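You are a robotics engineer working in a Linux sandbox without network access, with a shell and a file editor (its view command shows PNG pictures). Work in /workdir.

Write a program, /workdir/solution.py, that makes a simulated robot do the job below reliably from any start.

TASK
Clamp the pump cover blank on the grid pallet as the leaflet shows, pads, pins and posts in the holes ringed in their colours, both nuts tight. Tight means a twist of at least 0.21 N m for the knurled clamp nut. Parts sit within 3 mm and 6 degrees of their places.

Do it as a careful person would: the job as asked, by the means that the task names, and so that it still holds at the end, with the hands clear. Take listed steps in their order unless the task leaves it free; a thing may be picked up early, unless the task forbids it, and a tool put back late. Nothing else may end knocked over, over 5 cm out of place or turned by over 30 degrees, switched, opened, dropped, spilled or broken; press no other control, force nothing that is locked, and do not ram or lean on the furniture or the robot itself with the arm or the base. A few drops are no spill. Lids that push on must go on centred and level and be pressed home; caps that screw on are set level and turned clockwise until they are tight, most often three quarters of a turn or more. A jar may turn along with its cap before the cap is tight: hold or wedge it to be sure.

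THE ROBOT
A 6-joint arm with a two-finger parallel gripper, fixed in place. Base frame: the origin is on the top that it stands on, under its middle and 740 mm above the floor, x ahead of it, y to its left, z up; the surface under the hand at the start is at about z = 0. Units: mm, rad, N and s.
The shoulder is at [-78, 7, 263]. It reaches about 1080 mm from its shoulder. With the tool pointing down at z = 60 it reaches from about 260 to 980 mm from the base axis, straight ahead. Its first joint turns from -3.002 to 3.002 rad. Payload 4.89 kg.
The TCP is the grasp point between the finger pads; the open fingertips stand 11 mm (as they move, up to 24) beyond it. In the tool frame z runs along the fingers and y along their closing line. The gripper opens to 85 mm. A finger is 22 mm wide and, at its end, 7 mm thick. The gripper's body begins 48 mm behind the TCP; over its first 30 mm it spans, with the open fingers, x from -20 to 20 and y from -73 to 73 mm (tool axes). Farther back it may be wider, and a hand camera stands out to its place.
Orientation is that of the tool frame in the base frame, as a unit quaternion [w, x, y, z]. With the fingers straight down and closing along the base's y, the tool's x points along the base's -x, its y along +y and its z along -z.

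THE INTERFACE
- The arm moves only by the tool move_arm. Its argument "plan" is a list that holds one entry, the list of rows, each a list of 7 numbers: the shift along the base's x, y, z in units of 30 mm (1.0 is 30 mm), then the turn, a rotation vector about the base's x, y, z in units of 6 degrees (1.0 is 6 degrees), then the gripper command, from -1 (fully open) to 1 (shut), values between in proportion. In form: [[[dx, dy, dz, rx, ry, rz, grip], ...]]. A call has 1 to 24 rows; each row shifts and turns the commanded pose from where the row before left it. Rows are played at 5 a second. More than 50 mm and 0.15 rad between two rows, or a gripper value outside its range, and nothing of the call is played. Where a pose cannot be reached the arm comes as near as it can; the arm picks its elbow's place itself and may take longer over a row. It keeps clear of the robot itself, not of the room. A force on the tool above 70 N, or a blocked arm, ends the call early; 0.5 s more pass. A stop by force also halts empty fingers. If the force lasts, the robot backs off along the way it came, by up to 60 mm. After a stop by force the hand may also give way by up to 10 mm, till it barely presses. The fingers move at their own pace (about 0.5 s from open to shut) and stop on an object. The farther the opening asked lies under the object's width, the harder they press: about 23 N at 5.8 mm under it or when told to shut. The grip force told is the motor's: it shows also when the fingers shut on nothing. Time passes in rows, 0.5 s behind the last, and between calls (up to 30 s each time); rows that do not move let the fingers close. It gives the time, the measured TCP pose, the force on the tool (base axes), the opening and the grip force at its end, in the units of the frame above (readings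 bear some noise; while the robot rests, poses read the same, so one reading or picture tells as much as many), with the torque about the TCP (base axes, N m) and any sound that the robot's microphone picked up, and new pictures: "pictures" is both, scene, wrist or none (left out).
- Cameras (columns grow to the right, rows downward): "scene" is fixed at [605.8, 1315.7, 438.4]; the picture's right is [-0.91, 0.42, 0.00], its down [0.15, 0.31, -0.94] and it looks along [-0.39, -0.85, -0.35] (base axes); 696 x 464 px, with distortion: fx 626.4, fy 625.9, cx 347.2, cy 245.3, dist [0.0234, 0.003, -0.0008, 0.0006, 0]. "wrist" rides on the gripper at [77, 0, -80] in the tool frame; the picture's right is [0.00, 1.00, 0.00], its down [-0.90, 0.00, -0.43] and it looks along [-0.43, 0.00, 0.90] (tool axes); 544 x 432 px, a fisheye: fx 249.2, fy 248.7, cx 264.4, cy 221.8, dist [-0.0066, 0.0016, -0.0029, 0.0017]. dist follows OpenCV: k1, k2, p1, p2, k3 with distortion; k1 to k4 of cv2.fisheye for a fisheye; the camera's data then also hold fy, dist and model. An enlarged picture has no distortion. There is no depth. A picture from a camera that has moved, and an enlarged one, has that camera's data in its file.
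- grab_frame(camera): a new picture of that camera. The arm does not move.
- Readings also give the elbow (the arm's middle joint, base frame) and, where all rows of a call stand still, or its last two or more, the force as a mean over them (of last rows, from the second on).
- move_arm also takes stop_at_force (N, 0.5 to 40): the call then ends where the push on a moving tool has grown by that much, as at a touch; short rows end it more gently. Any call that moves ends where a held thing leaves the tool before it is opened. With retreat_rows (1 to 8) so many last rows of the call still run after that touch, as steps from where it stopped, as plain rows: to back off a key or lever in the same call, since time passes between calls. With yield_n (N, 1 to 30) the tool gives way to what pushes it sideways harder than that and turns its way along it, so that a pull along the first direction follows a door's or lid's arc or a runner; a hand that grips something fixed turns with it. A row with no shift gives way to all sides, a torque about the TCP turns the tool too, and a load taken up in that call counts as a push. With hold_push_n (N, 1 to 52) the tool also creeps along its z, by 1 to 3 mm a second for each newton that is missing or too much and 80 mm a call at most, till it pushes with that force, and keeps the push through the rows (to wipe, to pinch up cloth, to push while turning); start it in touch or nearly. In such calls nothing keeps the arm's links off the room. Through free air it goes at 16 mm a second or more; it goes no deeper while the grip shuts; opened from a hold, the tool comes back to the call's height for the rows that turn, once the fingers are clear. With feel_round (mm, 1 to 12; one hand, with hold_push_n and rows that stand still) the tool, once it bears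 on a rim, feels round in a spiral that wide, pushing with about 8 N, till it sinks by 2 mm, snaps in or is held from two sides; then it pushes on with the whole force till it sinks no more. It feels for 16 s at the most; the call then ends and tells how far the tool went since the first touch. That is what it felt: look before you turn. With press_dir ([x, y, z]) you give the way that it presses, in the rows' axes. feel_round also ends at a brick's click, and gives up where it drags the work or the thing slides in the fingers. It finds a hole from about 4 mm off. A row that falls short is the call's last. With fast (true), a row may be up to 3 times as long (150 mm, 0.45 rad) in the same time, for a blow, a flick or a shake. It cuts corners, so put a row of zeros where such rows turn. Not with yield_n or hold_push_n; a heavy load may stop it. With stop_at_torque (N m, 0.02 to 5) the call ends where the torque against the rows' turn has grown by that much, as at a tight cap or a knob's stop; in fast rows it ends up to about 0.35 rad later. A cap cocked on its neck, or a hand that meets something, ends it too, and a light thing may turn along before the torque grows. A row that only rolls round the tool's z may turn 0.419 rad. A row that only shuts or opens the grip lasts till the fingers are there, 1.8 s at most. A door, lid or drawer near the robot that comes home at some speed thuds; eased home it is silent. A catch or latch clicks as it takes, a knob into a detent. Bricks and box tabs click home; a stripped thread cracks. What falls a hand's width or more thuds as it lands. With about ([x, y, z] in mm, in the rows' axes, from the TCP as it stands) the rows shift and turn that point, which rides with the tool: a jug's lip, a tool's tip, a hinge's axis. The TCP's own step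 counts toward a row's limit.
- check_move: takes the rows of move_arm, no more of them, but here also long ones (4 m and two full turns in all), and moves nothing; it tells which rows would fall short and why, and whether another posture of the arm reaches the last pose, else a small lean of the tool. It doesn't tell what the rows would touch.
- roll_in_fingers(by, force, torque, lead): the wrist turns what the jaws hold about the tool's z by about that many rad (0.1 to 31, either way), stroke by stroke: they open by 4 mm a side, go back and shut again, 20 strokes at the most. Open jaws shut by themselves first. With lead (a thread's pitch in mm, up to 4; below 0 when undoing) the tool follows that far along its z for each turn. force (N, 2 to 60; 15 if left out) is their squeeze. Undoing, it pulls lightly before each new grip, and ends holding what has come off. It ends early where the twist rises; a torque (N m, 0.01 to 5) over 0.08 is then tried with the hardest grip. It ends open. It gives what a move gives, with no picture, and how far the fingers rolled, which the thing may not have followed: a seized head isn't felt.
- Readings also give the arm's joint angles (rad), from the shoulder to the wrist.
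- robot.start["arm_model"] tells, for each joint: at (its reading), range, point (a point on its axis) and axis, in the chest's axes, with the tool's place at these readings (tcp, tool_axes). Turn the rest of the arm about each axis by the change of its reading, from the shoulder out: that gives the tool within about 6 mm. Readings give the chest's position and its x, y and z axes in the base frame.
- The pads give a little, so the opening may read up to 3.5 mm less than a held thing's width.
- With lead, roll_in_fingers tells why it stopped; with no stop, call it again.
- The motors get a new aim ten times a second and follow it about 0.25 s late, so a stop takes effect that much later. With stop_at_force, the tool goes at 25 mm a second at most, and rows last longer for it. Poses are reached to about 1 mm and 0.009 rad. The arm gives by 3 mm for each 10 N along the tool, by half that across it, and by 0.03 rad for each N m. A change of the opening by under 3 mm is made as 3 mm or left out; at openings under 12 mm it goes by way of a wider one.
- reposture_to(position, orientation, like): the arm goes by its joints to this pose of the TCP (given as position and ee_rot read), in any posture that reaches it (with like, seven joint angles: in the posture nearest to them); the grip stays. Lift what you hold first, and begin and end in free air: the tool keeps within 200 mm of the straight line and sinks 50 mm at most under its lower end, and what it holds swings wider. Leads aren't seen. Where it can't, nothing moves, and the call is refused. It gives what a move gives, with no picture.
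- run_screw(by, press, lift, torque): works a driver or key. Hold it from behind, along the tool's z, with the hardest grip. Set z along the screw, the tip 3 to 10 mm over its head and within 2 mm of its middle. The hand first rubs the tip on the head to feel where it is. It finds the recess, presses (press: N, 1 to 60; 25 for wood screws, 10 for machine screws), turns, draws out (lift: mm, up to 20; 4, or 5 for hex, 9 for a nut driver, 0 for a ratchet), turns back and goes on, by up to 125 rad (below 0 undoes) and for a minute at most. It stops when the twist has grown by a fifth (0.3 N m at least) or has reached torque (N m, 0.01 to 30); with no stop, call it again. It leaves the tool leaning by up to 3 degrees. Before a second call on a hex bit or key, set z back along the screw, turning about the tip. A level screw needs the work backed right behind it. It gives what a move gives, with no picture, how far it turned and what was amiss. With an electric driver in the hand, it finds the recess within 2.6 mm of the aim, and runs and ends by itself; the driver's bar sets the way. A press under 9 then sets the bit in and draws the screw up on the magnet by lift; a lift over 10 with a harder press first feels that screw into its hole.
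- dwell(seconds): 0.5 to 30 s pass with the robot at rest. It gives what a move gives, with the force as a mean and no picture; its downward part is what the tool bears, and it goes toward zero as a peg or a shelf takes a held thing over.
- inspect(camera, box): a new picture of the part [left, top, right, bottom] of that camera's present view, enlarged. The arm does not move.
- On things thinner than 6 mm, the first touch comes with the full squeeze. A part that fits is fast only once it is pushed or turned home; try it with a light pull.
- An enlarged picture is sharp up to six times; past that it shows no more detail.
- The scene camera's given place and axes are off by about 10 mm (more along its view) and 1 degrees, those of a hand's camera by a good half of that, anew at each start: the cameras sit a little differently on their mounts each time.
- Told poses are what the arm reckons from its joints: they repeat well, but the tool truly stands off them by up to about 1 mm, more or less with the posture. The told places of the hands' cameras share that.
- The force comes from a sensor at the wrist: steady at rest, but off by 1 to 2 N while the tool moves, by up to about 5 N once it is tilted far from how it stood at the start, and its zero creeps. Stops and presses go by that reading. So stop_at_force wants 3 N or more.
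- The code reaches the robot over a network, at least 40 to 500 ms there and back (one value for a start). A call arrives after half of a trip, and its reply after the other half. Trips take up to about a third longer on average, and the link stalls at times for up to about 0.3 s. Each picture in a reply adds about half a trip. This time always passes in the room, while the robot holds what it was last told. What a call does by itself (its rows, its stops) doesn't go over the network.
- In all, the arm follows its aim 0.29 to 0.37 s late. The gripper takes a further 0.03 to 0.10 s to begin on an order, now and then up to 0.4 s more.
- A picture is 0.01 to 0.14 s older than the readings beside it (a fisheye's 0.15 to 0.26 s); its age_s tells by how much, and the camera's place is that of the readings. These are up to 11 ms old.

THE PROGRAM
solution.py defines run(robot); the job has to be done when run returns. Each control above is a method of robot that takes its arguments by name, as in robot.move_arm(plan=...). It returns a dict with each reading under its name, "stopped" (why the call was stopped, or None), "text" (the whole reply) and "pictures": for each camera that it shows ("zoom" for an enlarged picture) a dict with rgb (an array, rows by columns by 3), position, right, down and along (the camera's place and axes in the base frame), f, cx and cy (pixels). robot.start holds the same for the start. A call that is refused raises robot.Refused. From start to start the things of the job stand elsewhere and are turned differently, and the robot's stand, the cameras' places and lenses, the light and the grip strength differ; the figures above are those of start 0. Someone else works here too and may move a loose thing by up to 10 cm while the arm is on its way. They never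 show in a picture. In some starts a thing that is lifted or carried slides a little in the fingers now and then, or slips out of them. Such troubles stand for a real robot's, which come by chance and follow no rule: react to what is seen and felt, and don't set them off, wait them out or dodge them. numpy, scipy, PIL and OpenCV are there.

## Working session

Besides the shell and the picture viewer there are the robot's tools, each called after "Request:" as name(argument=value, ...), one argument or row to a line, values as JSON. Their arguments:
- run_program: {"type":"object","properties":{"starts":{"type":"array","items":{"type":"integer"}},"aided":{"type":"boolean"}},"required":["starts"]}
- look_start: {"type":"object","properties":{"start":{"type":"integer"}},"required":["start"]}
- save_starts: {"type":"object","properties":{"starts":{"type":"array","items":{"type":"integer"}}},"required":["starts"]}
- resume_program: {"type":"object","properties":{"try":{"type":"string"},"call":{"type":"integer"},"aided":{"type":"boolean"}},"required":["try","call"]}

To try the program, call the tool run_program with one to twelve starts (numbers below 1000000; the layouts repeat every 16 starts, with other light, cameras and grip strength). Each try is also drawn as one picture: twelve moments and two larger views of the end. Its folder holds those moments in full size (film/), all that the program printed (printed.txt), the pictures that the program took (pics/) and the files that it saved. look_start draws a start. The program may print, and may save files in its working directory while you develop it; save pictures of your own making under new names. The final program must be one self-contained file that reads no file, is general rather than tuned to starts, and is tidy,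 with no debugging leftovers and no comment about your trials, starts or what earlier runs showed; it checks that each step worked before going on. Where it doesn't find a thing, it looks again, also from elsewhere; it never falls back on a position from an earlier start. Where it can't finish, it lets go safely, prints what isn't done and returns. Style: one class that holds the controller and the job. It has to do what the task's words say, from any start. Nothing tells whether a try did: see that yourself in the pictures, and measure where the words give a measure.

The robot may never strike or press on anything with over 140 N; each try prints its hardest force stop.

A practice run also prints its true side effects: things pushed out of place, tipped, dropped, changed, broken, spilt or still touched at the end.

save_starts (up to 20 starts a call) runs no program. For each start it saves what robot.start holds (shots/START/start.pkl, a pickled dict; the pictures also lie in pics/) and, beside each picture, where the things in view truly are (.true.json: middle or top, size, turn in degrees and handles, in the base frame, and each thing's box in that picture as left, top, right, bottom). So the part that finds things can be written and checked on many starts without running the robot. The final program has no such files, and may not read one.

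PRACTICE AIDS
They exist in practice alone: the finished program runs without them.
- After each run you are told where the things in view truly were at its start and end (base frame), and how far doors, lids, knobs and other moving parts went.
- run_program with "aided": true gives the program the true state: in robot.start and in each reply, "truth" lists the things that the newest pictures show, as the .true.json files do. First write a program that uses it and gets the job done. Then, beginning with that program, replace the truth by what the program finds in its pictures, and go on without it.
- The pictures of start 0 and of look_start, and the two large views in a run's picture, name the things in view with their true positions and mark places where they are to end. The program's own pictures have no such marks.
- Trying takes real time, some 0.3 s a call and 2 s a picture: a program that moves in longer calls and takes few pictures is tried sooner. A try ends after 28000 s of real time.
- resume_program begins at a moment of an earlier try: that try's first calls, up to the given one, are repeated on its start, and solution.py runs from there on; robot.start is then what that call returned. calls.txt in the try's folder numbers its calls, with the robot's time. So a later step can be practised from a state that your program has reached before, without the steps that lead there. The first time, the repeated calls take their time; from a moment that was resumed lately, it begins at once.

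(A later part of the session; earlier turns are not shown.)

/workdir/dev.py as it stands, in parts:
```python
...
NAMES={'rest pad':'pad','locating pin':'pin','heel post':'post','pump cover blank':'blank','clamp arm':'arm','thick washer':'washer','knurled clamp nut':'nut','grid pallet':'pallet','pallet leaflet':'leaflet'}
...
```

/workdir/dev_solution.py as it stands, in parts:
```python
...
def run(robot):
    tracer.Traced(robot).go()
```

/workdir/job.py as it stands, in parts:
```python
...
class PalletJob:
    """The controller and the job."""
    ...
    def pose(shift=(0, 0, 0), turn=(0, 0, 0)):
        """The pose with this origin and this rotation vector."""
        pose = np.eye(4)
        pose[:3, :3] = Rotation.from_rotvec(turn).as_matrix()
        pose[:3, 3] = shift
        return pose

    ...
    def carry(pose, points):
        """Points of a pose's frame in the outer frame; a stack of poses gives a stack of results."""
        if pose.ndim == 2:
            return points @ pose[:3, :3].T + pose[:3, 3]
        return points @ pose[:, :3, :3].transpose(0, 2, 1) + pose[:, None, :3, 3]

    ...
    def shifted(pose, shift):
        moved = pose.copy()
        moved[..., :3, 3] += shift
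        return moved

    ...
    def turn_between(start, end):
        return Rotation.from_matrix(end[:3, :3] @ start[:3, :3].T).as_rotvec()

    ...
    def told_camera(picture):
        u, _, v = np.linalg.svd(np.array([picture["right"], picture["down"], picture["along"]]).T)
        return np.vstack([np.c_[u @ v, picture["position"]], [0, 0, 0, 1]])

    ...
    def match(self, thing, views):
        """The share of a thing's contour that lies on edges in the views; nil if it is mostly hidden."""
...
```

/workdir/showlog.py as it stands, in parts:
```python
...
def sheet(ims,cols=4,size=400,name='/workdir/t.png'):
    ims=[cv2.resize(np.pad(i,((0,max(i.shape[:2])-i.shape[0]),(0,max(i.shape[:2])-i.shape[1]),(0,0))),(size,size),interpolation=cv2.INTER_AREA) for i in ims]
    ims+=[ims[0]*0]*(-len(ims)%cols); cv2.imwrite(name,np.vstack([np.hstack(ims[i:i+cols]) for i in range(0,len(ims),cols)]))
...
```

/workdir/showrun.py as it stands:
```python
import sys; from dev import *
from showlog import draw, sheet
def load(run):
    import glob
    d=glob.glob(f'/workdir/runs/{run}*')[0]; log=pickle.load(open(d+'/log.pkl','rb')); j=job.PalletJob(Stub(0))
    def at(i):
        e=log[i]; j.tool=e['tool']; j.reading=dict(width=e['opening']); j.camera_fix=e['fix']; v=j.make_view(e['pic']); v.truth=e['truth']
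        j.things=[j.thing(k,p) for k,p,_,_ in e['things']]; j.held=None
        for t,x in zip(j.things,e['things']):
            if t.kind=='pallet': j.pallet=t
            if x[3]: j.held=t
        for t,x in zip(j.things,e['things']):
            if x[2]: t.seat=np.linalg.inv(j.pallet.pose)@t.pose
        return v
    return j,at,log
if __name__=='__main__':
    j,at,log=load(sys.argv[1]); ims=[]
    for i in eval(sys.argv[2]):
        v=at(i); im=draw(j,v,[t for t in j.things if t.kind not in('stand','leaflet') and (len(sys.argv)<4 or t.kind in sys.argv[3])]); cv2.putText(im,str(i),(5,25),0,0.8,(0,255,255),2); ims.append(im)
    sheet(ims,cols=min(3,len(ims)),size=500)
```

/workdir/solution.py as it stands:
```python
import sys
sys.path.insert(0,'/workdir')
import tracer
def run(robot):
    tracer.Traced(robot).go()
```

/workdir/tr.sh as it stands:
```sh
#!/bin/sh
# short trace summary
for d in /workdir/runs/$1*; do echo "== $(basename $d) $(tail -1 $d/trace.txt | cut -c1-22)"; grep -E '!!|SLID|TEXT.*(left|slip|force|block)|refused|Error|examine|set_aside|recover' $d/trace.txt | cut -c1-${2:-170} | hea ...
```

Request:
run_program(
  starts=[2,4,8,10,12,13],
  aided=true,
)

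```text
start 2: the program ran to its end; ended at 479 s after 281 calls; force stops 0; side effects: none; picture: runs/016_start2/film.png
truly, at the start (base frame, mm): rest pad middle [460.0, -61.0, 16.0], turned -27.0 degrees; rest pad middle [725.0, -31.0, 16.0], turned 10.0 degrees; rest pad middle [654.0, -299.0, 16.0], turned -55.0 degrees; locating pin middle [514.0, -268.0, 24.0], turned 97.0 degrees; locating pin middle [598.0, -258.0, 24.0], turned -98.0 degrees; heel post middle [757.0, -273.0, 9.0], turned -13.0 degrees; heel post middle [806.0, -72.0, 26.0], turned 84.0 degrees; pump cover blank middle [270.0, -90.0, 17.0], turned -145.0 degrees; clamp arm middle [304.0, -316.0, 8.0], turned -159.0 degrees; thick washer middle [147.0, -437.0, 5.0], turned -24.0 degrees; clamp arm middle [166.0, -122.0, 8.0], turned -85.0 degrees; thick washer middle [294.0, -231.0, 5.0], turned -166.0 degrees; knurled clamp nut middle [552.0, -316.0, 7.0], turned -69.0 degrees; knurled clamp nut middle [195.0, -271.0, 7.0], turned 156.0 degrees; pallet leaflet middle [543.0, -476.0, 133.0], turned 178.0 degrees
truly, at the end (base frame, mm): rest pad middle [535.0, -210.0, 22.0], turned -20.0 degrees; rest pad middle [535.0, -140.0, 22.0], turned -25.0 degrees; locating pin middle [500.0, -210.0, 30.0], turned 96.0 degrees; locating pin middle [464.0, -141.0, 30.0], turned -47.0 degrees; heel post middle [757.0, -273.0, 9.0], turned -13.0 degrees; heel post middle [605.0, -175.0, 32.0], turned 68.0 degrees; pump cover blank middle [499.0, -176.0, 55.0], turned -179.0 degrees; clamp arm middle [304.0, -316.0, 8.0], turned -159.0 degrees; thick washer middle [147.0, -437.0, 5.0], turned -24.0 degrees; clamp arm middle [166.0, -122.0, 8.0], turned -85.0 degrees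; thick washer middle [294.0, -231.0, 5.0], turned -166.0 degrees; knurled clamp nut middle [552.0, -316.0, 7.0], turned -69.0 degrees; knurled clamp nut middle [195.0, -271.0, 7.0], turned 156.0 degrees; pin holder middle [793.0, -210.0, 9.0], turned 162.0 degrees; grid pallet middle [500.0, -172.0, 42.0], turned 180.0 degrees; pallet leaflet middle [543.0, -476.0, 133.0], turned 178.0 degrees
Trouble with a post: there is no post that the fingers can get at.
Trouble with a post: there is no post that the fingers can get at.
Trouble with a post: there is no post that the fingers can get at.
Trouble with a post: there is no post that the fingers can get at.
Trouble with a post: there is no post that the fingers can get at.
Trouble with a post: there is no post that the fingers can get at.
Trouble with a post: there is no post that the fingers can get at.
Stopped: a post could not be mounted. Not mounted: post, arm, arm, washer, washer, nut, nut.

start 4: the program ran to its end; ended at 1035 s after 403 calls; force stops 0; side effects: none; picture: runs/016_start4/film.png
truly, at the start (base frame, mm): rest pad middle [647.0, 240.0, 16.0], turned 159.0 degrees; rest pad middle [625.0, 156.0, 16.0], turned -54.0 degrees; rest pad middle [755.0, 503.0, 16.0], turned -127.0 degrees; locating pin middle [610.0, 528.0, 24.0], turned 174.0 degrees; locating pin middle [788.0, 292.0, 24.0], turned 168.0 degrees; heel post middle [673.0, 195.0, 26.0], turned 157.0 degrees; heel post middle [681.0, 265.0, 26.0], turned -160.0 degrees; pump cover blank middle [197.0, 128.0, 17.0], turned -115.0 degrees; clamp arm middle [326.0, -23.0, 8.0], turned 77.0 degrees; thick washer middle [370.0, 299.0, 5.0], turned -165.0 degrees; clamp arm middle [174.0, -141.0, 8.0],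 turned -127.0 degrees; thick washer middle [589.0, 123.0, 5.0], turned -178.0 degrees; knurled clamp nut middle [289.0, -169.0, 7.0], turned -89.0 degrees; knurled clamp nut middle [396.0, -74.0, 7.0], turned 148.0 degrees; pallet leaflet middle [661.0, -41.0, 133.0], turned -141.0 degrees; grid pallet middle [440.0, 196.0, 42.0], turned -135.0 degrees
truly, at the end (base frame, mm): rest pad middle [491.0, 194.0, 22.0], turned -170.0 degrees; rest pad middle [442.0, 244.0, 22.0], turned -54.0 degrees; locating pin middle [392.0, 195.0, 30.0], turned -140.0 degrees; locating pin middle [467.0, 170.0, 30.0], turned 168.0 degrees; heel post middle [367.0, 120.0, 32.0], turned 172.0 degrees; heel post middle [516.0, 269.0, 32.0], turned -145.0 degrees; pump cover blank middle [442.0, 195.0, 55.0], turned -135.0 degrees; clamp arm middle [496.0, 248.0, 58.0], turned 45.0 degrees; thick washer middle [393.0, 145.0, 71.0], turned 165.0 degrees; clamp arm middle [388.0, 141.0, 58.0], turned -135.0 degrees; thick washer middle [491.0, 244.0, 71.0], turned -163.0 degrees; knurled clamp nut middle [392.0, 145.0, 83.0], turned 157.0 degrees; knurled clamp nut middle [491.0, 244.0, 83.0], turned 56.0 degrees; grid pallet middle [440.0, 197.0, 42.0], turned -135.0 degrees; pallet leaflet middle [661.0, -41.0, 133.0], turned -141.0 degrees; pin holder middle [644.0, 360.0, 9.0], turned -135.0 degrees
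Trouble with a arm: the fingers did not get the arm.
The blank is clamped and both nuts are tight.

start 8: the program ran to its end; ended at 1034 s after 416 calls; force stops 0; side effects: none; picture: runs/016_start8/film.png
truly, at the start (base frame, mm): rest pad middle [404.0, 337.0, 16.0], turned 3.0 degrees; rest pad middle [565.0, 332.0, 10.0], turned 45.0 degrees; rest pad middle [440.0, -11.0, 16.0], turned -107.0 degrees; locating pin middle [668.0, 175.0, 24.0], turned -119.0 degrees; locating pin middle [330.0, 259.0, 24.0], turned -118.0 degrees; heel post middle [615.0, 151.0, 26.0], turned 35.0 degrees; heel post middle [549.0, 8.0, 26.0], turned -109.0 degrees; pump cover blank middle [247.0, -44.0, 17.0], turned -150.0 degrees; clamp arm middle [415.0, -80.0, 8.0], turned -49.0 degrees; thick washer middle [380.0, -129.0, 5.0], turned -94.0 degrees; clamp arm middle [196.0, -173.0, 8.0], turned -14.0 degrees; thick washer middle [334.0, -245.0, 5.0], turned -45.0 degrees; knurled clamp nut middle [279.0, 178.0, 7.0], turned 49.0 degrees; knurled clamp nut middle [327.0, -185.0, 7.0], turned -157.0 degrees; pallet leaflet middle [646.0, -80.0, 133.0], turned -135.0 degrees; grid pallet middle [440.0, 126.0, 42.0], turned -135.0 degrees
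truly, at the end (base frame, mm): rest pad middle [441.0, 174.0, 22.0], turned -28.0 degrees; locating pin middle [392.0, 124.0, 30.0], turned -54.0 degrees; locating pin middle [466.0, 99.0, 30.0], turned -148.0 degrees; heel post middle [516.0, 198.0, 32.0], turned 35.0 degrees; heel post middle [367.0, 50.0, 32.0], turned -78.0 degrees; pump cover blank middle [441.0, 124.0, 55.0], turned -135.0 degrees; clamp arm middle [495.0, 178.0, 58.0], turned 44.0 degrees; thick washer middle [490.0, 174.0, 71.0], turned -50.0 degrees; clamp arm middle [388.0, 71.0, 58.0], turned -135.0 degrees; thick washer middle [392.0, 75.0, 71.0], turned 14.0 degrees; knurled clamp nut middle [392.0, 75.0, 83.0], turned -107.0 degrees; knurled clamp nut middle [491.0, 174.0, 83.0], turned 93.0 degrees; grid pallet middle [439.0, 126.0, 42.0], turned -135.0 degrees; pin holder middle [650.0, 307.0, 9.0], turned -133.0 degrees; pallet leaflet middle [646.0, -80.0, 133.0], turned -135.0 degrees
The blank is clamped and both nuts are tight.

start 10: the program ran to its end; ended at 944 s after 366 calls; force stops 0; side effects: none; picture: runs/016_start10/film.png
truly, at the start (base frame, mm): rest pad middle [856.0, -55.0, 16.0], turned 108.0 degrees; rest pad middle [553.0, -305.0, 16.0], turned -97.0 degrees; rest pad middle [594.0, -331.0, 16.0], turned -20.0 degrees; locating pin middle [610.0, -274.0, 24.0], turned 93.0 degrees; locating pin middle [635.0, -310.0, 24.0], turned -105.0 degrees; heel post middle [771.0, -13.0, 26.0], turned 133.0 degrees; heel post middle [542.0, -259.0, 26.0], turned 113.0 degrees; pump cover blank middle [279.0, -96.0, 17.0], turned 167.0 degrees; clamp arm middle [168.0, -70.0, 8.0], turned -98.0 degrees; thick washer middle [424.0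, -290.0, 5.0], turned -68.0 degrees; clamp arm middle [201.0, -427.0, 8.0], turned -131.0 degrees; thick washer middle [483.0, -62.0, 5.0], turned 92.0 degrees; knurled clamp nut middle [478.0, -286.0, 7.0], turned 133.0 degrees; knurled clamp nut middle [265.0, -232.0, 7.0], turned 171.0 degrees; grid pallet middle [500.0, -172.0, 42.0], turned 180.0 degrees; pin holder middle [760.0, -200.0, 9.0], turned 180.0 degrees
truly, at the end (base frame, mm): rest pad middle [535.0, -139.0, 22.0], turned 40.0 degrees; locating pin middle [500.0, -209.0, 30.0], turned 93.0 degrees; locating pin middle [465.0, -139.0, 30.0], turned -44.0 degrees; heel post middle [395.0, -174.0, 32.0], turned 118.0 degrees; heel post middle [605.0, -174.0, 32.0], turned 129.0 degrees; pump cover blank middle [500.0, -174.0, 55.0], turned -180.0 degrees; clamp arm middle [424.0, -174.0, 58.0], turned 180.0 degrees; thick washer middle [570.0, -175.0, 71.0], turned -54.0 degrees; clamp arm middle [576.0, -174.0, 58.0], turned 0.0 degrees; thick washer middle [430.0, -174.0, 71.0], turned 77.0 degrees; knurled clamp nut middle [570.0, -174.0, 83.0], turned -5.0 degrees; knurled clamp nut middle [430.0, -174.0, 83.0], turned 29.0 degrees; grid pallet middle [500.0, -171.0, 42.0], turned 180.0 degrees; pallet leaflet middle [467.0, -465.0, 133.0], turned 180.0 degrees; pin holder middle [760.0, -200.0, 9.0], turned 180.0 degrees
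The blank is clamped and both nuts are tight.

start 12: the program ran to its end; ended at 1194 s after 487 calls; force stops 0; side effects: none; picture: runs/016_start12/film.png
truly, at the start (base frame, mm): rest pad middle [486.0, -101.0, 16.0], turned -134.0 degrees; rest pad middle [532.0, -309.0, 16.0], turned 58.0 degrees; rest pad middle [710.0, -367.0, 16.0], turned 18.0 degrees; locating pin middle [568.0, -380.0, 24.0], turned -115.0 degrees; locating pin middle [613.0, -118.0, 24.0], turned 163.0 degrees; heel post middle [549.0, -228.0, 13.0], turned -42.0 degrees; heel post middle [665.0, -384.0, 26.0], turned 13.0 degrees; pump cover blank middle [195.0, -220.0, 17.0], turned -169.0 degrees; clamp arm middle [101.0, -401.0, 8.0], turned 178.0 degrees; thick washer middle [321.0, -354.0, 5.0], turned 134.0 degrees; clamp arm middle [75.0, -239.0, 8.0], turned 167.0 degrees; thick washer middle [470.0, -354.0, 5.0], turned -118.0 degrees; knurled clamp nut middle [228.0, -380.0, 7.0], turned 169.0 degrees; knurled clamp nut middle [390.0, -324.0, 7.0], turned 147.0 degrees; pin holder middle [660.0, -250.0, 9.0], turned 180.0 degrees; grid pallet middle [400.0, -222.0, 42.0], turned 180.0 degrees
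truly, at the end (base frame, mm): rest pad middle [435.0, -189.0, 22.0], turned -104.0 degrees; rest pad middle [364.0, -223.0, 22.0], turned -41.0 degrees; locating pin middle [399.0, -258.0, 30.0], turned -131.0 degrees; locating pin middle [364.0, -188.0, 30.0], turned -166.0 degrees; heel post middle [294.0, -223.0, 32.0], turned -106.0 degrees; heel post middle [504.0, -224.0, 32.0], turned 28.0 degrees; pump cover blank middle [399.0, -224.0, 55.0], turned 180.0 degrees; clamp arm middle [475.0, -224.0, 58.0], turned 0.0 degrees; thick washer middle [469.0, -224.0, 71.0], turned 164.0 degrees; clamp arm middle [324.0, -223.0, 58.0], turned 180.0 degrees; thick washer middle [329.0, -223.0, 71.0], turned -119.0 degrees; knurled clamp nut middle [329.0, -223.0, 83.0], turned 33.0 degrees; knurled clamp nut middle [469.0, -224.0, 83.0], turned -18.0 degrees; grid pallet middle [399.0, -221.0, 42.0], turned 180.0 degrees; pallet leaflet middle [375.0, -522.0, 133.0], turned -180.0 degrees; pin holder middle [660.0, -250.0, 9.0], turned 180.0 degrees
Cannot look at [ -82. -104.]: no free way leads there.
Cannot look at [ -82. -104.]: no free way leads there.
Trouble with a arm: the arm is no longer where it was.
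The blank is clamped and both nuts are tight.

start 13: the program ran to its end; ended at 289 s after 161 calls; force stops 0; side effects: none; picture: runs/016_start13/film.png
truly, at the start (base frame, mm): rest pad middle [584.0, -69.0, 16.0], turned 12.0 degrees; rest pad middle [832.0, -269.0, 16.0], turned 61.0 degrees; rest pad middle [661.0, -352.0, 16.0], turned 147.0 degrees; locating pin middle [454.0, -126.0, 24.0], turned 132.0 degrees; locating pin middle [403.0, -387.0, 24.0], turned -69.0 degrees; heel post middle [576.0, -359.0, 26.0], turned 113.0 degrees; heel post middle [754.0, -334.0, 26.0], turned -29.0 degrees; pump cover blank middle [196.0, -178.0, 17.0], turned -147.0 degrees; clamp arm middle [83.0, -263.0, 8.0], turned -124.0 degrees; thick washer middle [373.0, -338.0, 5.0], turned 7.0 degrees; clamp arm middle [-52.0, -277.0, 8.0], turned -177.0 degrees; thick washer middle [220.0, -427.0, 5.0], turned 177.0 degrees; knurled clamp nut middle [492.0, -390.0, 7.0], turned -31.0 degrees; knurled clamp nut middle [203.0, -293.0, 7.0], turned -21.0 degrees; pallet leaflet middle [467.0, -528.0, 133.0], turned -179.0 degrees; grid pallet middle [400.0, -222.0, 42.0], turned 180.0 degrees
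truly, at the end (base frame, mm): rest pad middle [435.0, -190.0, 22.0], turned -3.0 degrees; rest pad middle [771.0, -232.0, 10.0], turned 59.0 degrees; rest pad middle [435.0, -260.0, 22.0], turned 132.0 degrees; locating pin middle [454.0, -126.0, 24.0], turned 132.0 degrees; locating pin middle [403.0, -387.0, 24.0], turned -69.0 degrees; heel post middle [576.0, -359.0, 26.0], turned 113.0 degrees; heel post middle [754.0, -334.0, 26.0], turned -29.0 degrees; pump cover blank middle [196.0, -178.0, 17.0], turned -147.0 degrees; clamp arm middle [83.0, -263.0, 8.0], turned -124.0 degrees; thick washer middle [373.0, -338.0, 5.0], turned 7.0 degrees; clamp arm middle [-52.0, -277.0, 8.0], turned -177.0 degrees; thick washer middle [220.0, -427.0, 5.0], turned 177.0 degrees; knurled clamp nut middle [492.0, -390.0, 7.0], turned -31.0 degrees; knurled clamp nut middle [203.0, -293.0, 7.0], turned -21.0 degrees; pin holder middle [660.0, -250.0, 9.0], turned 180.0 degrees; blue plug middle [1108.0, -241.0, 8.0], turned -90.0 degrees
Trouble with a pad: the fingers did not get the pad.
Trouble with a pad: there is no pad that the fingers can get at.
Trouble with a pad: the pad is no longer where it was.
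Trouble with a pad: the pad is no longer where it was.
Trouble with a pad: the pad is no longer where it was.
Trouble with a pad: the pad is no longer where it was.
Trouble with a pad: there is no pad that the fingers can get at.
Trouble with a pad: the pad is no longer where it was.
Stopped: a pad could not be mounted. Not mounted: pad, pin, pin, blank, post, post, arm, arm, washer, washer, nut, nut.
```

```bash
cd /workdir; grep -n "" runs/016_start13/trace.txt | cut -d: -f2- | sed -n '1,200p' | grep -v "line_up\|fit pallet\| add .*err \[ *-\?[0-2]\." | cut -c1-160 | tail -62; ./tr.sh 016_start2 150 8;  ./tr.sh 016_start4;  ./tr.sh 016_start8; ./tr.sh 016_start10; ./tr.sh 016_start12
```

```text
[  57    121s  143r]   touch False left [0.65 0.07 1.03] F [-0.2, -0.4, 0.1] w 32.0 
[  58    123s  144r]   shut w 0.0 lean 0.0 at [ 833.3 -268.2   41.2]
[  58    123s  144r]   !! pick RuntimeError('the fingers did not get the pad')
[  58    123s  144r] recover
[  59    125s  145r]   search  
[  62    129s  155r]     examine pad 
[  71    140s  171r] mount pad 
[  76    151s  179r]   fit pad pic19 m=0.91 moved [-1.08  1.03  0.11] [ 0. -0.  0.] err [-0.05  0.04  0.54] tilt 0
[  78    157s  182r]   touch False left [0.03 0.06 0.38] F [-0.3, -0.2, 0.2] w 32.0 
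[  79    159s  183r]   shut w 19.6 lean 0.0 at [ 661.  -351.8   40.5]
[  80    159s  186r]   fit pad pic20 m=0.87 moved [-0.01  0.45 -0.48] [ 0.74 -0.01  0.  ] err [0.03 0.37 0.06] tilt 0
[  84    164s  191r]   fit pad pic21 m=0.84 moved [-0.1   0.59 -0.19] [ 0.77 -0.22 -0.  ] err [-0.36  0.6   0.55] tilt 0
[  84    164s  191r]   grip [0. 0. 0.] [0. 0. 0.] err [-0.19  0.23  0.74] tilt 0
[  86    168s  195r]   touch True left [0.02 0.05 4.86] F [-0.7, -0.4, 1.2] w 19.6 e
[  90    173s  199r]   fit pad pic22 m=0.83 moved [ 0.12 -0.12  0.05] [ 0.03 -0.    0.  ] err [0.46 0.18 0.63] tilt 0
[  90    173s  199r] mount pad 
[  95    181s  206r]   fit pad pic23 m=0.91 moved [-0.78  0.06  0.13] [0. 0. 0.] err [-0.11 -0.15  0.55] tilt 0
[  97    186s  209r]   touch False left [ 0.09  0.05 -0.03] F [-0.3, -0.5, 0.6] w 31.6 
[  98    188s  210r]   shut w 20.0 lean 0.0 at [583.9 -69.1  40. ]
[  99    188s  212r]   fit pad pic24 m=0.88 moved [-0.33  0.8  -0.25] [1.02 0.27 0.  ] err [-0.29  0.25  0.19] tilt 0
[ 103    193s  217r]   fit pad pic25 m=0.85 moved [-0.01  0.7  -0.26] [ 0.81  0.   -0.  ] err [-0.14  0.78 -0.11] tilt 1
[ 103    193s  217r]   grip [0. 0. 0.] [0. 0. 0.] err [-0.12  0.31  0.15] tilt 1
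[ 105    198s  221r]   touch True left [-0.12  0.06  4.66] F [-0.8, -0.6, 0.7] w 20.0 e
[ 109    202s  230r]   fit pad pic26 m=0.86 moved [-0.28  0.21  0.18] [ 0.01 -0.03  0.  ] err [0.3  0.03 0.77] tilt 0
[ 109    202s  230r] mount pad 
[ 109    202s  230r]   !! pick RuntimeError('there is no pad that the fingers can get at')
[ 109    202s  230r] recover
[ 109    202s  230r]   search  
[ 112    207s  237r]     add pad [ 776.78 -235.06   16.45] err [ 5.78 -3.06  6.45] tilt 90
[ 112    207s  238r] mount pad 
[ 117    218s  244r]   fit pad pic28 m=0.18 moved [-0.99 -0.5  -0.  ] [ 0. -0. -0.] err [ 4.79 -3.56  6.45] tilt 90
[ 117    218s  244r]   !! look_again RuntimeError('the pad is no longer where it was')
[ 117    218s  244r] recover
[ 117    218s  244r]   search  
[ 120    221s  250r]     add pad [ 776.86 -235.18   16.45] err [ 5.86 -3.18  6.45] tilt 90
[ 120    221s  250r] mount pad 
[ 125    231s  258r]   fit pad pic30 m=0.19 moved [-0.95 -0.64 -0.01] [0. 0. 0.] err [ 4.9  -3.82  6.44] tilt 90
[ 125    231s  258r]   !! look_again RuntimeError('the pad is no longer where it was')
[ 125    231s  258r] recover
[ 125    231s  258r]   search  
[ 128    234s  263r]     add pad [ 776.97 -235.     16.45] err [ 5.97 -3.    6.45] tilt 90
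[ 128    234s  263r] mount pad 
[ 133    244s  272r]   fit pad pic32 m=0.20 moved [-1.   -0.64 -0.01] [ 0. -0. -0.] err [ 4.97 -3.64  6.44] tilt 90
[ 133    244s  272r]   !! look_again RuntimeError('the pad is no longer where it was')
[ 133    244s  272r] recover
[ 133    244s  272r]   search  
[ 136    247s  278r]     add pad [ 777.24 -235.85   16.45] err [ 6.24 -3.85  6.45] tilt 90
[ 136    247s  278r] mount pad 
[ 141    257s  285r]   fit pad pic34 m=0.19 moved [-0.38 -0.95  0.01] [0. 0. 0.] err [ 5.86 -4.81  6.46] tilt 90
[ 141    257s  285r]   !! look_again RuntimeError('the pad is no longer where it was')
[ 141    257s  285r] recover
[ 141    257s  285r]   search  
[ 144    260s  291r]     examine pad 
[ 153    272s  305r] mount pad 
[ 153    272s  305r]   !! pick RuntimeError('there is no pad that the fingers can get at')
[ 153    272s  305r] recover
[ 153    272s  305r]   search  
[ 156    278s  314r]     add pad [ 776.98 -235.19   16.45] err [ 5.98 -3.19  6.45] tilt 90
[ 156    278s  314r] mount pad 
[ 161    289s  323r]   fit pad pic40 m=0.15 moved [-0.65 -0.96 -0.  ] [0. 0. 0.] err [ 5.33 -4.14  6.45] tilt 90
[ 161    289s  323r]   !! look_again RuntimeError('the pad is no longer where it was')
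[ 161    289s  323r] end
== 016_start2 [ 281    479s  547r] e
[  44     82s  100r]   examine post 
[ 157    262s  288r]   SLID [-2.21 -0.05  1.15] [ 0.03 -4.27  0.  ] err [-0.44 -3.04  2.59] tilt 2
[ 209    361s  398r]   !! pick RuntimeError('there is no post that the fingers can get at')
[ 209    361s  398r] recover
[ 212    365s  406r]     examine post 
[ 221    380s  425r]   !! pick RuntimeError('there is no post that the fingers can get at')
[ 221    380s  425r] recover
[ 224    388s  433r]     examine post 
== 016_start4 [ 403   1035s 1406r] e
[  39     68s   96r]   examine pin 
[  57    105s  142r]   refused way to [187.27 260.72 325.35]
[  58    105s  142r]   refused way to [187.27 260.72 325.35]
[  59    105s  143r]   refused way to [205.94 256.13 325.35]
[  60    105s  143r]   refused way to [205.94 256.13 325.35]
[  76    141s  178r]   SLID [-0.56 -0.12  2.23] [-0.03  0.76  0.  ] err [ 0.67  1.17 -0.57] tilt 1
[ 155    279s  306r]   SLID [-0.19  0.29 -0.45] [-0.07 -4.88 -0.01] err [ 0.7  -2.15 -1.27] tilt 0
[ 254    451s  470r]   !! pick RuntimeError('the fingers did not get the arm')
[ 254    451s  470r] recover
[ 351    766s  943r]   set_aside
== 016_start8 [ 416   1034s 1370r] e
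[  40     80s   89r]   examine pad 
[ 113    208s  225r]   SLID [-3.56  0.79 -1.08] [ 0.08 -7.05  0.08] err [-0.26  1.5  -0.31] tilt 0
[ 157    281s  293r]   SLID [ 0.32 -0.44 -1.89] [-0.03 -1.43  0.  ] err [ 1.39 -1.35  1.93] tilt 1
[ 260    472s  502r]   set_aside
[ 264    480s  512r]     SLID [-1.73 -0.21 -0.72] [-0.   -1.33 -0.06] err [-0.22  0.06 -0.62] tilt 1
[ 303    552s  590r]   SLID [-0.08  0.26 -0.69] [0.   1.78 0.  ] err [ 0.04 -0.56  0.93] tilt 0
[ 322    584s  627r]   SLID [-0.57  0.17 -1.8 ] [ 0.    1.61 -0.  ] err [-0.26 -0.51 -0.03] tilt 0
[ 341    617s  666r]   SLID [-1.33  0.35  0.03] [ 0.03 -1.02 -0.  ] err [0.86 0.03 1.58] tilt 1
[ 364    789s  968r]   set_aside
[ 367    792s  971r]     SLID [-1.26  0.18  0.97] [ 0.   -1.12 -0.  ] err [ 0.23 -0.47  0.01] tilt 1
== 016_start10 [ 366    944s 1297r] e
[  39     71s   99r]   examine pad 
[ 183    321s  347r]   SLID [-0.99 -0.16  1.98] [0.02 0.65 0.  ] err [ 2.35 -0.42 -1.91] tilt 0
[ 244    438s  453r]   SLID [ 1.89  0.08 -1.23] [-0.03 -0.32  0.04] err [ 0.19 -0.82  2.37] tilt 0
[ 332    724s  896r]   SLID [-1.22 -0.03  1.65] [-0.01 -1.58 -0.  ] err [ 1.11 -1.24 -1.46] tilt 2
== 016_start12 [ 487   1194s 1490r] e
[  40     81s   90r]   examine pad 
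[  49     95s  105r]   examine pin 
[  58    109s  119r]   examine post 
[ 193    403s  416r]   SLID [-0.72  0.2   2.01] [0.03 1.48 0.  ] err [ 0.24  0.81 -1.73] tilt 0
[ 213    453s  481r]   SLID [-0.72  0.02  1.47] [-0.02  0.14  0.  ] err [-0.11 -0.04 -2.53] tilt 0
[ 294    588s  608r]   SLID [-1.26 -0.2   1.77] [-0.03  0.56 -0.04] err [-0.07  1.34 -1.43] tilt 1
[ 318    633s  652r]   SLID [0.98 0.39 0.07] [0.02 0.79 0.03] err [-0.28  0.52  0.12] tilt 1
[ 337    666s  678r]   set_aside
[ 340    670s  684r]     SLID [ 1.94  0.38 -4.85] [-0.07 -3.72  0.09] err [7.1  0.77 5.71] tilt 0
[ 350    687s  694r]   !! look_again RuntimeError('the arm is no longer where it was')
[ 350    687s  694r] recover
[ 452    976s 1093r]   SLID [-0.08  0.07  1.88] [-0.    2.32  0.  ] err [-0.12 -0.19 -0.16] tilt 1
```

```bash
cd /workdir && cat > t_slide.py <<'EOF'
from dev import *
import glob,sys
np.set_printoptions(precision=1,suppress=True,linewidth=200)
for d in sorted(glob.glob('runs/'+sys.argv[1]+'*')):
    log=pickle.load(open(d+'/log.pkl','rb')); ref=None; out=[]
    for i,e in enumerate(log):
        h=[t for t in e['things'] if t[3]]
        if not h or not e['truth']: ref=None; continue
        k=h[0][0]; T=[x for x in e['truth'] if NAMES.get(x['name'])==k]
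        if not T: continue
        x=min(T,key=lambda x:np.linalg.norm(np.array(x['centre'])-e['tool'][:3,3])); loc=job.PalletJob.carry(np.linalg.inv(e['tool']),np.array(x['centre'],float))
        if ref is None: ref=loc
        elif np.linalg.norm(loc-ref)>float(sys.argv[2]): out.append(f"{k}@{i} {loc-ref} t{x['tilt']}")
    print(d[5:],'; '.join(out))
EOF
python3 t_slide.py 016 1.3; grep -h "TEXT" runs/016_start{4,8}/trace.txt | cut -c1-330 | head -12; sed -n '/mount arm/,/mount washer/p' runs/016_start4/trace.txt | grep -v "line_up" | cut -c1-150 | sed -n '12,40p'
```

```text
016_start10 
016_start12 pad@47 [ 1.1 -0.9 -0.8] t0; arm@75 [-1.3 -1.   0.1] t1
016_start13 
016_start2 pin@35 [-3.9  0.2  4.1] t2
016_start4 
016_start8 arm@54 [-0.5 -1.5 -1.1] t1; washer@65 [-0.1 -0.7 -1.7] t0
[ 335    654s  764r]     TEXT [491.8 244.2 105.2] 44.8 ['fingers rolled: 16.057']
[ 336    718s  885r]     TEXT [491.1 244.1 101.3] 44.8 ['fingers rolled: 15.708']
[ 337    742s  924r]     TEXT [491.4 244.4 101.5] 45.2 ['fingers rolled: 0.663', 'stopped: the twist at the wrist rose to the torque asked for']
[ 378    872s 1105r]     TEXT [392.9 145.3 105.3] 44.8 ['fingers rolled: 17.104']
[ 379    943s 1258r]     TEXT [392.5 145.7 101.7] 45.2 ['fingers rolled: 14.713', 'stopped: the twist at the wrist rose to the torque asked for']
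[ 392    976s 1309r]     TEXT [491.6 244.3 102.9] 45.2 ['fingers rolled: 0.314', 'stopped: the twist at the wrist rose to the torque asked for']
[ 402   1032s 1404r]     TEXT [392.4 145.3 101.6] 44.5 ['fingers rolled: 4.555', 'stopped: the twist at the wrist rose to the torque asked for']
[ 349    695s  807r]     TEXT [491.6 172.9 105.2] 43.9 ['fingers rolled: 17.279']
[ 350    767s  948r]     TEXT [491.6 172.8 102.8] 43.9 ['fingers rolled: 14.696', 'stopped: the twist at the wrist rose to the torque asked for']
[ 393    895s 1130r]     TEXT [392.6  74.  106.8] 44.8 ['fingers rolled: 16.232']
[ 394    959s 1254r]     TEXT [392.   74.5 103.3] 43.9 ['fingers rolled: 15.708']
[ 395    981s 1304r]     TEXT [392.3  74.2 103.3] 43.9 ['fingers rolled: 0.122', 'stopped: the twist at the wrist rose to the torque asked for']
[ 246    432s  458r] mount arm 
[ 251    442s  465r]   fit arm pic54 m=0.79 moved [-0.03  0.19 -0.07] [ 0.    0.   -0.12] err [ 0.63  0.29 -0.08] tilt 0
[ 251    442s  465r]   fit arm pic54 m=0.35 moved [-0.46 -0.38 -0.02] [ 0.    0.   -0.14] err [ 0.2  -0.28 -0.03] tilt 0
[ 253    449s  468r]   touch False left [-0.75  0.36  0.57] F [-1.4, 0.4, 1.7] w 57.8 
[ 254    451s  470r]   shut w 0.0 lean 46.0 at [ 182.2 -142.2   28.3]
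[ 254    451s  470r]   !! pick RuntimeError('the fingers did not get the arm')
[ 254    451s  470r] recover
[ 255    453s  471r]   search  
[ 258    458s  481r]     add arm [229.28 -66.43   7.99] err [ 0.28 -0.43 -0.01] tilt 0
[ 258    458s  481r] mount arm 
[ 263    471s  492r]   fit arm pic56 m=0.75 moved [ 0.06  0.22 -0.13] [-0.   -0.   -1.63] err [ 0.34 -0.21 -0.14] tilt 0
[ 263    471s  492r]   fit arm pic56 m=0.34 moved [-0.12  0.18 -0.1 ] [-0.   -0.   -1.51] err [ 0.16 -0.25 -0.11] tilt 0
[ 265    477s  496r]   touch False left [ 0.21  0.5  -0.07] F [-0.1, -0.9, 2.0] w 85.1 
[ 266    479s  498r]   shut w 80.2 lean 29.0 at [230.7 -66.4  19.5]
[ 267    479s  499r]   fit arm pic57 m=0.80 moved [ 0.28 -0.19 -0.38] [-0.38 -0.53 -0.01] err [ 1.06 -0.93 -0.52] tilt 0
[ 271    486s  509r]   fit arm pic58 m=0.85 moved [ 0.06 -0.06 -0.35] [-0.63 -0.64 -0.05] err [ 0.51 -0.67 -1.3 ] tilt 0
[ 271    486s  509r]   grip [0. 0. 0.] [0. 0. 0.] err [ 0.53 -0.69 -0.95] tilt 0
[ 271    486s  509r]   fit pallet pic58 m=0.93 moved [-0.41 -0.45  0.  ] [-0.    0.    0.03] err [-0.02  0.32  0.19] tilt 0
[ 273    491s  520r]   touch True left [-0.01  0.2   5.01] F [0.9, -1.6, -0.5] w 80.2 
[ 277    496s  527r]   fit arm pic59 m=0.83 moved [-0.03  0.19 -0.15] [-0.03 -0.03 -0.08] err [ 0.24 -0.26 -0.21] tilt 0
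[ 277    496s  527r] mount washer 
```

```bash
cd /workdir && python3 - <<'EOF'
from dev import *
for r in (4,8,10,12):
    log=pickle.load(open(f'runs/016_start{r}/log.pkl','rb'))
    for e in log[-8:]:
        print(r,e['tag'],[(x['centre'],x['yaw']) for x in e['truth'] if 'nut' in x['name'] and x['centre'][2]>50 and x['centre'][2]<90])
print([x for x in e['truth'] if 'nut' in x['name']][0])
EOF
grep -h "TEXT" runs/016_start{8,10,12}/trace.txt | cut -c1-120 | tail -16; grep -B4 -A8 "SLID" runs/016_start2/trace.txt | cut -c1-150; python3 showrun.py 016_start2 "[34,35]" none
```

```text
4 350 [([491.0, 244.0, 83.0], 58.0)]
4 354 [([448.0, -11.0, 77.0], -59.0), ([491.0, 244.0, 83.0], 58.0)]
4 364 [([491.0, 244.0, 83.0], 58.0)]
4 369 [([491.0, 244.0, 83.0], 58.0)]
4 373 [([491.0, 244.0, 83.0], 58.0)]
4 383 [([392.0, 145.0, 83.0], 160.0), ([491.0, 244.0, 83.0], 58.0)]
4 387 [([392.0, 145.0, 83.0], 160.0), ([491.0, 244.0, 83.0], 58.0)]
4 397 [([392.0, 145.0, 83.0], 160.0), ([491.0, 244.0, 83.0], 56.0)]
8 363 [([491.0, 174.0, 83.0], 98.0)]
8 367 [([380.0, 245.0, 77.0], 79.0), ([491.0, 174.0, 83.0], 98.0)]
8 377 [([491.0, 174.0, 83.0], 98.0)]
8 381 [([491.0, 174.0, 83.0], 98.0)]
8 385 [([491.0, 174.0, 83.0], 98.0)]
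8 399 [([392.0, 75.0, 83.0], -97.0), ([491.0, 174.0, 83.0], 98.0)]
8 403 [([392.0, 75.0, 83.0], -97.0), ([491.0, 174.0, 83.0], 98.0)]
8 412 [([392.0, 75.0, 83.0], -107.0), ([491.0, 174.0, 83.0], 98.0)]
10 308 []
10 319 [([570.0, -175.0, 83.0], 0.0)]
10 324 [([570.0, -175.0, 83.0], 0.0)]
10 328 [([570.0, -175.0, 83.0], 0.0)]
10 332 [([570.0, -175.0, 83.0], 0.0)]
10 346 [([570.0, -174.0, 83.0], 0.0), ([430.0, -174.0, 83.0], 32.0)]
10 350 [([570.0, -174.0, 83.0], 0.0), ([430.0, -174.0, 83.0], 32.0)]
10 361 [([570.0, -174.0, 83.0], -5.0), ([430.0, -174.0, 83.0], 32.0)]
12 436 [([470.0, -225.0, 83.0], -14.0)]
12 441 [([470.0, -225.0, 83.0], -14.0)]
12 448 [([470.0, -225.0, 83.0], -14.0)]
12 452 [([470.0, -225.0, 83.0], -14.0)]
12 465 [([329.0, -223.0, 83.0], 40.0), ([469.0, -224.0, 83.0], -14.0)]
12 468 [([329.0, -223.0, 83.0], 40.0), ([469.0, -224.0, 83.0], -14.0)]
12 472 [([329.0, -223.0, 83.0], 40.0), ([469.0, -224.0, 83.0], -14.0)]
12 483 [([329.0, -223.0, 83.0], 40.0), ([469.0, -224.0, 83.0], -18.0)]
{'name': 'knurled clamp nut', 'centre': [329.0, -223.0, 83.0], 'size': [29.0, 29.0, 14.0], 'yaw': 40.0, 'tilt': 0, 'foot_top_z': [76.0, 90.0]}
[ 415   1032s 1368r]     TEXT [490.8 173.  103.1] 44.5 ['fingers rolled: 0.087', 'stopped: the twist at the wrist rose t
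[ 313    614s  723r]     TEXT [ 569.9 -174.4  105.8] 44.4 ['fingers rolled: 16.232']
[ 314    675s  829r]     TEXT [ 570.4 -174.4  102.2] 44.4 ['fingers rolled: 15.708']
[ 315    696s  871r]     TEXT [ 570.2 -174.3  102.2] 44.4 ['fingers rolled: 0.14', 'stopped: the twist at the wrist rose
[ 340    800s 1040r]     TEXT [ 430.4 -174.9  105.4] 44.4 ['fingers rolled: 16.406']
[ 341    862s 1168r]     TEXT [ 429.1 -174.2  103.4] 44.4 ['fingers rolled: 15.708']
[ 342    883s 1209r]     TEXT [ 429.2 -173.9  103.3] 44.4 ['fingers rolled: 0.0', 'stopped: the twist at the wrist rose 
[ 356    914s 1251r]     TEXT [ 570.4 -174.   102.7] 44.4 ['fingers rolled: 0.017', 'stopped: the twist at the wrist ros
[ 365    941s 1295r]     TEXT [ 430.5 -174.2  102.5] 45.6 ['fingers rolled: 0.14', 'stopped: the twist at the wrist rose
[ 431    879s  937r]     TEXT [ 468.7 -224.5  104.8] 44.4 ['fingers rolled: 18.151']
[ 432    946s 1069r]     TEXT [ 469.5 -224.6  102.8] 44.0 ['fingers rolled: 13.84', 'stopped: the twist at the wrist ros
[ 459   1050s 1231r]     TEXT [ 329.7 -224.7  105.4] 44.0 ['fingers rolled: 16.406']
[ 460   1113s 1360r]     TEXT [ 329.6 -223.5  101.8] 44.0 ['fingers rolled: 15.708']
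[ 461   1134s 1405r]     TEXT [ 329.4 -223.4  101.7] 44.0 ['fingers rolled: 0.0', 'stopped: the twist at the wrist rose 
[ 478   1167s 1451r]     TEXT [ 467.9 -223.7  104. ] 44.0 ['fingers rolled: 0.0', 'stopped: the twist at the wrist rose 
[ 486   1191s 1488r]     TEXT [ 328.2 -222.   103.8] 45.2 ['fingers rolled: 0.244', 'stopped: the twist at the wrist ros
[ 152    249s  265r]   touch True left [-0.33  0.02 13.45] F [0.3, -0.8, -0.4] w 15.6 e
[ 153    258s  281r]   feel [-0.8 -4.5 -4.1] stopped in row 5: it sank and bears again, or is held from two sides; the commanded pose is now the measu
[ 157    262s  288r]   fit pin pic35 m=0.79 moved [ 0.85  2.67 -1.27] [ 3.56 -0.98  0.01] err [-0.16 -2.26  2.5 ] tilt 2
[ 157    262s  288r]   fit pin pic35 m=0.80 moved [ 0.32  0.79 -0.51] [-0.59  0.18 -0.  ] err [-0.05 -2.    2.1 ] tilt 2
[ 157    262s  288r]   SLID [-2.21 -0.05  1.15] [ 0.03 -4.27  0.  ] err [-0.44 -3.04  2.59] tilt 2
[ 157    262s  288r]   fit pallet pic35 m=0.90 moved [-0.27  0.14  0.01] [ 0.   -0.    0.01] err [ 0.01 -0.48  0.46] tilt 0
[ 158    264s  290r]   line_up 1 [ 0.34 -0.19 -0.08]
[ 159    266s  292r]   touch True left [ 0.44 -0.69 18.52] F [-0.8, -0.6, 1.1] w 15.6 e
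[ 160    284s  323r]   feel [ -1.8  -1.9 -12.3] 
[ 164    290s  327r]   fit pin pic36 m=0.88 moved [-0.18  0.36  0.12] [-0.05  0.01  0.  ] err [-0.04  0.03  0.09] tilt 0
[ 164    290s  327r] mount blank 
[ 169    298s  332r]   fit blank pic37 m=0.90 moved [ 0.12  0.65 -0.03] [0.   0.   0.02] err [ 0.05  0.21 -0.1 ] tilt 0
[ 169    298s  332r]   fit blank pic37 m=0.36 moved [ 0.19  0.59 -0.03] [-0.   -0.   -0.24] err [ 0.12  0.15 -0.09] tilt 0
```

```bash
cd /workdir && cat > t_grip.py <<'EOF'
import os; os.environ['OMP_NUM_THREADS']=os.environ['OPENBLAS_NUM_THREADS']='1'
from showrun import *
import multiprocessing as mp
np.set_printoptions(precision=1,suppress=True,linewidth=200)
def seen(j,part,view,spread,reaches):
    closing=j.tool[:3,1]; onward=np.cross(closing,UP); onward/=np.linalg.norm(onward)
    return j.fit(part,[view],spread,np.c_[onward,closing,np.cross(onward,closing)],reaches)
def one(run):
    j,at,log=load(run); rng=np.random.default_rng(0); out=[]; ref=None
    for i,e in enumerate(log):
        if not any(t[3] for t in e['things']) or e['pic'].get('model')=='fisheye': ref=None; continue
        v=at(i); p=j.held; known=p.pose
        if ref is None:
            m0=seen(j,p,v,(1.5,0.2,3,0.003,0.08,0.003),(2,1.5,1,0.7)); ref=np.linalg.inv(j.tool)@p.pose; grip=np.linalg.inv(j.tool)@known; continue
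        p.pose=j.tool@ref; me=j.match(p,[v]); m1=seen(j,p,v,(4,0.2,4,0.003,0.1,0.003),(4,3,2,1.5,1,0.7,0.7))
        errs=[]
        for k in range(3):
            p.pose=j.shifted(j.tool@grip,j.tool[:3,:3]@[rng.uniform(-4,4),0,rng.uniform(-5,1)])
            m=seen(j,p,v,(4,0.2,4,0.003,0.04,0.003),(5,4,3,2,1.5,1,0.7,0.7))
            d=np.linalg.inv(j.tool)@p.pose@np.linalg.inv(np.linalg.inv(grip)@ref)
            errs.append(np.r_[(d-grip)[[0,2],3],m])
        out.append((run[4:],i,p.kind,m0,me,m1,np.array(errs)))
    return out
if __name__=='__main__':
    with mp.Pool(2) as P_: R=sum(P_.map(one,[f'016_start{n}' for n in (2,4,8,10,12,13)]),[])
    for k in job.PARTS:
        r=[x for x in R if x[2]==k]; E=np.vstack([x[6] for x in r])
        print(k,'gain',np.sort([int(100*(x[5]-x[4])) for x in r]),'min me %.2f'%min(x[4] for x in r),'| synth rms x,z',np.sqrt((E[:,:2]**2).mean(0)),'max',abs(E[:,:2]).max(0),'min m %.2f'%E[:,2].min())
    print([(x[0],x[1],x[2],round(x[4],2),round(x[5],2)) for x in R if x[5]-x[4]>0.08])
EOF
python3 t_grip.py
```

```text
pad gain [ 1  2  2  3  5  7  8 10 11 12 13 13 14 15 21 22 23] min me 0.63 | synth rms x,z [1.3 2. ] max [5.  7.2] min m 0.34
pin gain [ 2  2  5  6 10 15 17 17 17 22 26] min me 0.52 | synth rms x,z [1.3 2.2] max [2.7 5.6] min m 0.44
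blank gain [0 1 2 5 6] min me 0.61 | synth rms x,z [0.4 0.5] max [0.8 1.3] min m 0.64
post gain [ 1  4  5  6  6  6  7 16 19] min me 0.60 | synth rms x,z [1.1 1.5] max [1.8 3. ] min m 0.76
arm gain [ 5  6  6 15 18 20 20 24 26 28] min me 0.40 | synth rms x,z [1.4 1.9] max [4.6 5.3] min m 0.20
washer gain [ 1  1  3  3  5 11 15 42] min me 0.25 | synth rms x,z [0.9 1.1] max [3.2 3.4] min m 0.25
nut gain [ 0  5  5  6  6  7  8  9 17 48] min me 0.46 | synth rms x,z [1.6 1.6] max [5.4 4.5] min m 0.43
[('start2', 26, 'pad', 0.66, 0.79), ('start2', 34, 'pin', 0.65, 0.83), ('start2', 35, 'pin', 0.57, 0.83), ('start4', 20, 'pad', 0.65, 0.88), ('start4', 36, 'pin', 0.61, 0.78), ('start4', 52, 'arm', 0.71, 0.9), ('start4', 66, 'washer', 0.68, 0.79), ('start4', 77, 'nut', 0.8, 0.89), ('start8', 22, 'pad', 0.66, 0.88), ('start8', 26, 'pad', 0.63, 0.85), ('start8', 34, 'pin', 0.57, 0.79), ('start8', 46, 'post', 0.63, 0.82), ('start8', 50, 'arm', 0.57, 0.72), ('start8', 54, 'arm', 0.47, 0.76), ('start8', 57, 'arm', 0.54, 0.78), ('start8', 61, 'washer', 0.48, 0.64), ('start8', 65, 'washer', 0.25, 0.67), ('start8', 69, 'nut', 0.46, 0.95), ('start8', 73, 'nut', 0.73, 0.83), ('start10', 18, 'pad', 0.73, 0.87), ('start10', 22, 'pad', 0.71, 0.87), ('start10', 26, 'pad', 0.66, 0.78), ('start10', 34, 'pin', 0.77, 0.87), ('start10', 50, 'arm', 0.65, 0.86), ('start10', 54, 'arm', 0.6, 0.8), ('start12', 43, 'pad', 0.71, 0.86), ('start12', 47, 'pad', 0.76, 0.87), ('start12', 51, 'pad', 0.67, 0.75), ('start12', 55, 'pin', 0.68, 0.83), ('start12', 59, 'pin', 0.52, 0.7), ('start12', 71, 'post', 0.6, 0.77), ('start12', 75, 'arm', 0.59, 0.85), ('start12', 100, 'nut', 0.72, 0.89), ('start13', 21, 'pad', 0.74, 0.86)]
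```

```bash
cd /workdir && python3 - <<'EOF'
from showrun import *
np.set_printoptions(precision=3,suppress=True,linewidth=200)
j,at,log=load('016_start8')
M=np.array([np.linalg.inv(e['tool'])@j.told_camera(e['pic']) for e in log])
print(M[:,:3,3].std(0), np.std([j.turn_between(M[0],m) for m in M],axis=0)*1e3, log[20]['pic']['right'],log[20]['pic']['position'])
ims=[]
for a,b in((21,22),(64,65),(68,69)):
    A,B=log[a]['pic'],log[b]['pic']; print(a,A['cx'],A['cy'],A['f'],B['cx'],B['cy'],B['f'],log[a]['opening'],log[b]['opening'])
    g=lambda p:cv2.cvtColor(p['rgb'],cv2.COLOR_RGB2GRAY)
    im=np.dstack([g(A),g(B),g(B)]); ims.append(cv2.resize((255*(im/255)**0.6).astype(np.uint8)[200:500,122:422],(600,600),interpolation=cv2.INTER_CUBIC))
sheet(ims,3,500)
EOF
```

```text
[0.45  0.364 0.2  ] [1.18  1.184 0.832] [-0.968  0.253  0.005] [383.9 263.4 190.8]
21 290.0 268.8 327.0 290.0 268.8 327.0 20.0 20.0
64 290.0 268.8 327.0 290.0 268.8 327.0 21.2 21.2
68 290.0 268.8 327.0 290.0 268.8 327.0 29.5 29.5
```

```bash
cd /workdir && python3 - <<'EOF'
from showrun import *
np.set_printoptions(precision=2,suppress=True,linewidth=200)
j,at,log=load('016_start8')
m=np.linalg.inv(log[21]['tool'])@j.told_camera(log[21]['pic'])
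for i in range(20,36):
    e=log[i]; T=j.told_camera(e['pic'])@np.linalg.inv(m); print(i,['look','ref','hover','home'][(i-20)%4],(T-e['tool'])[:3,3],j.turn_between(e['tool'],T)*1e3,e['pic'].get('age_s'))
EOF
grep -n "inspect\|grab_frame" -A3 runs/00[5-9]*/solution.py | head -5; ls runs/016_start8/pics | head -3; cat runs/016_start8/pics/$(ls runs/016_start8/pics | grep json | sed -n 9p) | head -c 600
```

```text
20 look [ 0.23 -0.15 -0.09] [-1.1 -0.7  0.5] 0.243
21 ref [0. 0. 0.] [-0.  0.  0.] 0.25
22 hover [-0.41 -0.51 -0.26] [-1.12 -0.01  1.18] 0.238
23 home [-0.34 -0.21 -0.21] [-0.26  1.46  0.78] 0.242
24 look [-1.02 -0.31 -0.32] [-0.2   2.14  0.34] 0.231
25 ref [-1.13 -0.48  0.12] [ 0.06  1.63 -0.14] 0.235
26 hover [ 0.25 -0.16  0.03] [0.97 0.87 1.54] 0.233
27 home [0.38 0.36 0.3 ] [ 0.13 -0.38  2.02] 0.244
28 look [ 0.08  0.02 -0.44] [0.81 0.93 0.02] 0.234
29 ref [ 0.2  -0.03  0.  ] [-0.77 -0.8   0.11] 0.229
30 hover [-0.25 -0.24  0.19] [-1.14 -1.19  1.02] 0.248
31 home [-0.32 -0.36 -0.11] [ 0.08 -0.58 -0.05] 0.242
32 look [-0.12 -0.28 -0.22] [-0.48  1.54  0.12] 0.244
33 ref [-0.15 -0.1   0.01] [-0.73  0.7   0.14] 0.242
34 hover [0.41 0.73 0.13] [-0.86 -0.95  0.34] 0.256
35 home [0.38 0.35 0.08] [-0.64 -1.11  0.99] 0.237
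runs/005_start0/solution.py:29:        r=robot.grab_frame(camera='wrist'); print(r['text'])
runs/005_start0/solution.py:30:        r=robot.inspect(camera='wrist',box=[130,110,400,325])
runs/005_start0/solution.py-31-        print({k:v for k,v in r['pictures']['zoom'].items() if k!='rgb'})
runs/005_start0/solution.py-32-    go([178,450,200],down(90))
runs/005_start0/solution.py-33-    for g in (-0.5,0,0.3,0.5,0.6,0.8,1,-1):
000_scene.json
000_scene.png
000_wrist.json
{"position": [416.7, 14.3, 247.3], "right": [-0.4976, 0.8004, 0.3343], "down": [0.782, 0.2473, 0.5721], "along": [0.3753, 0.546, -0.749], "f": 358.6, "cx": 273.0, "cy": 475.8, "age_s": 0.239}
```

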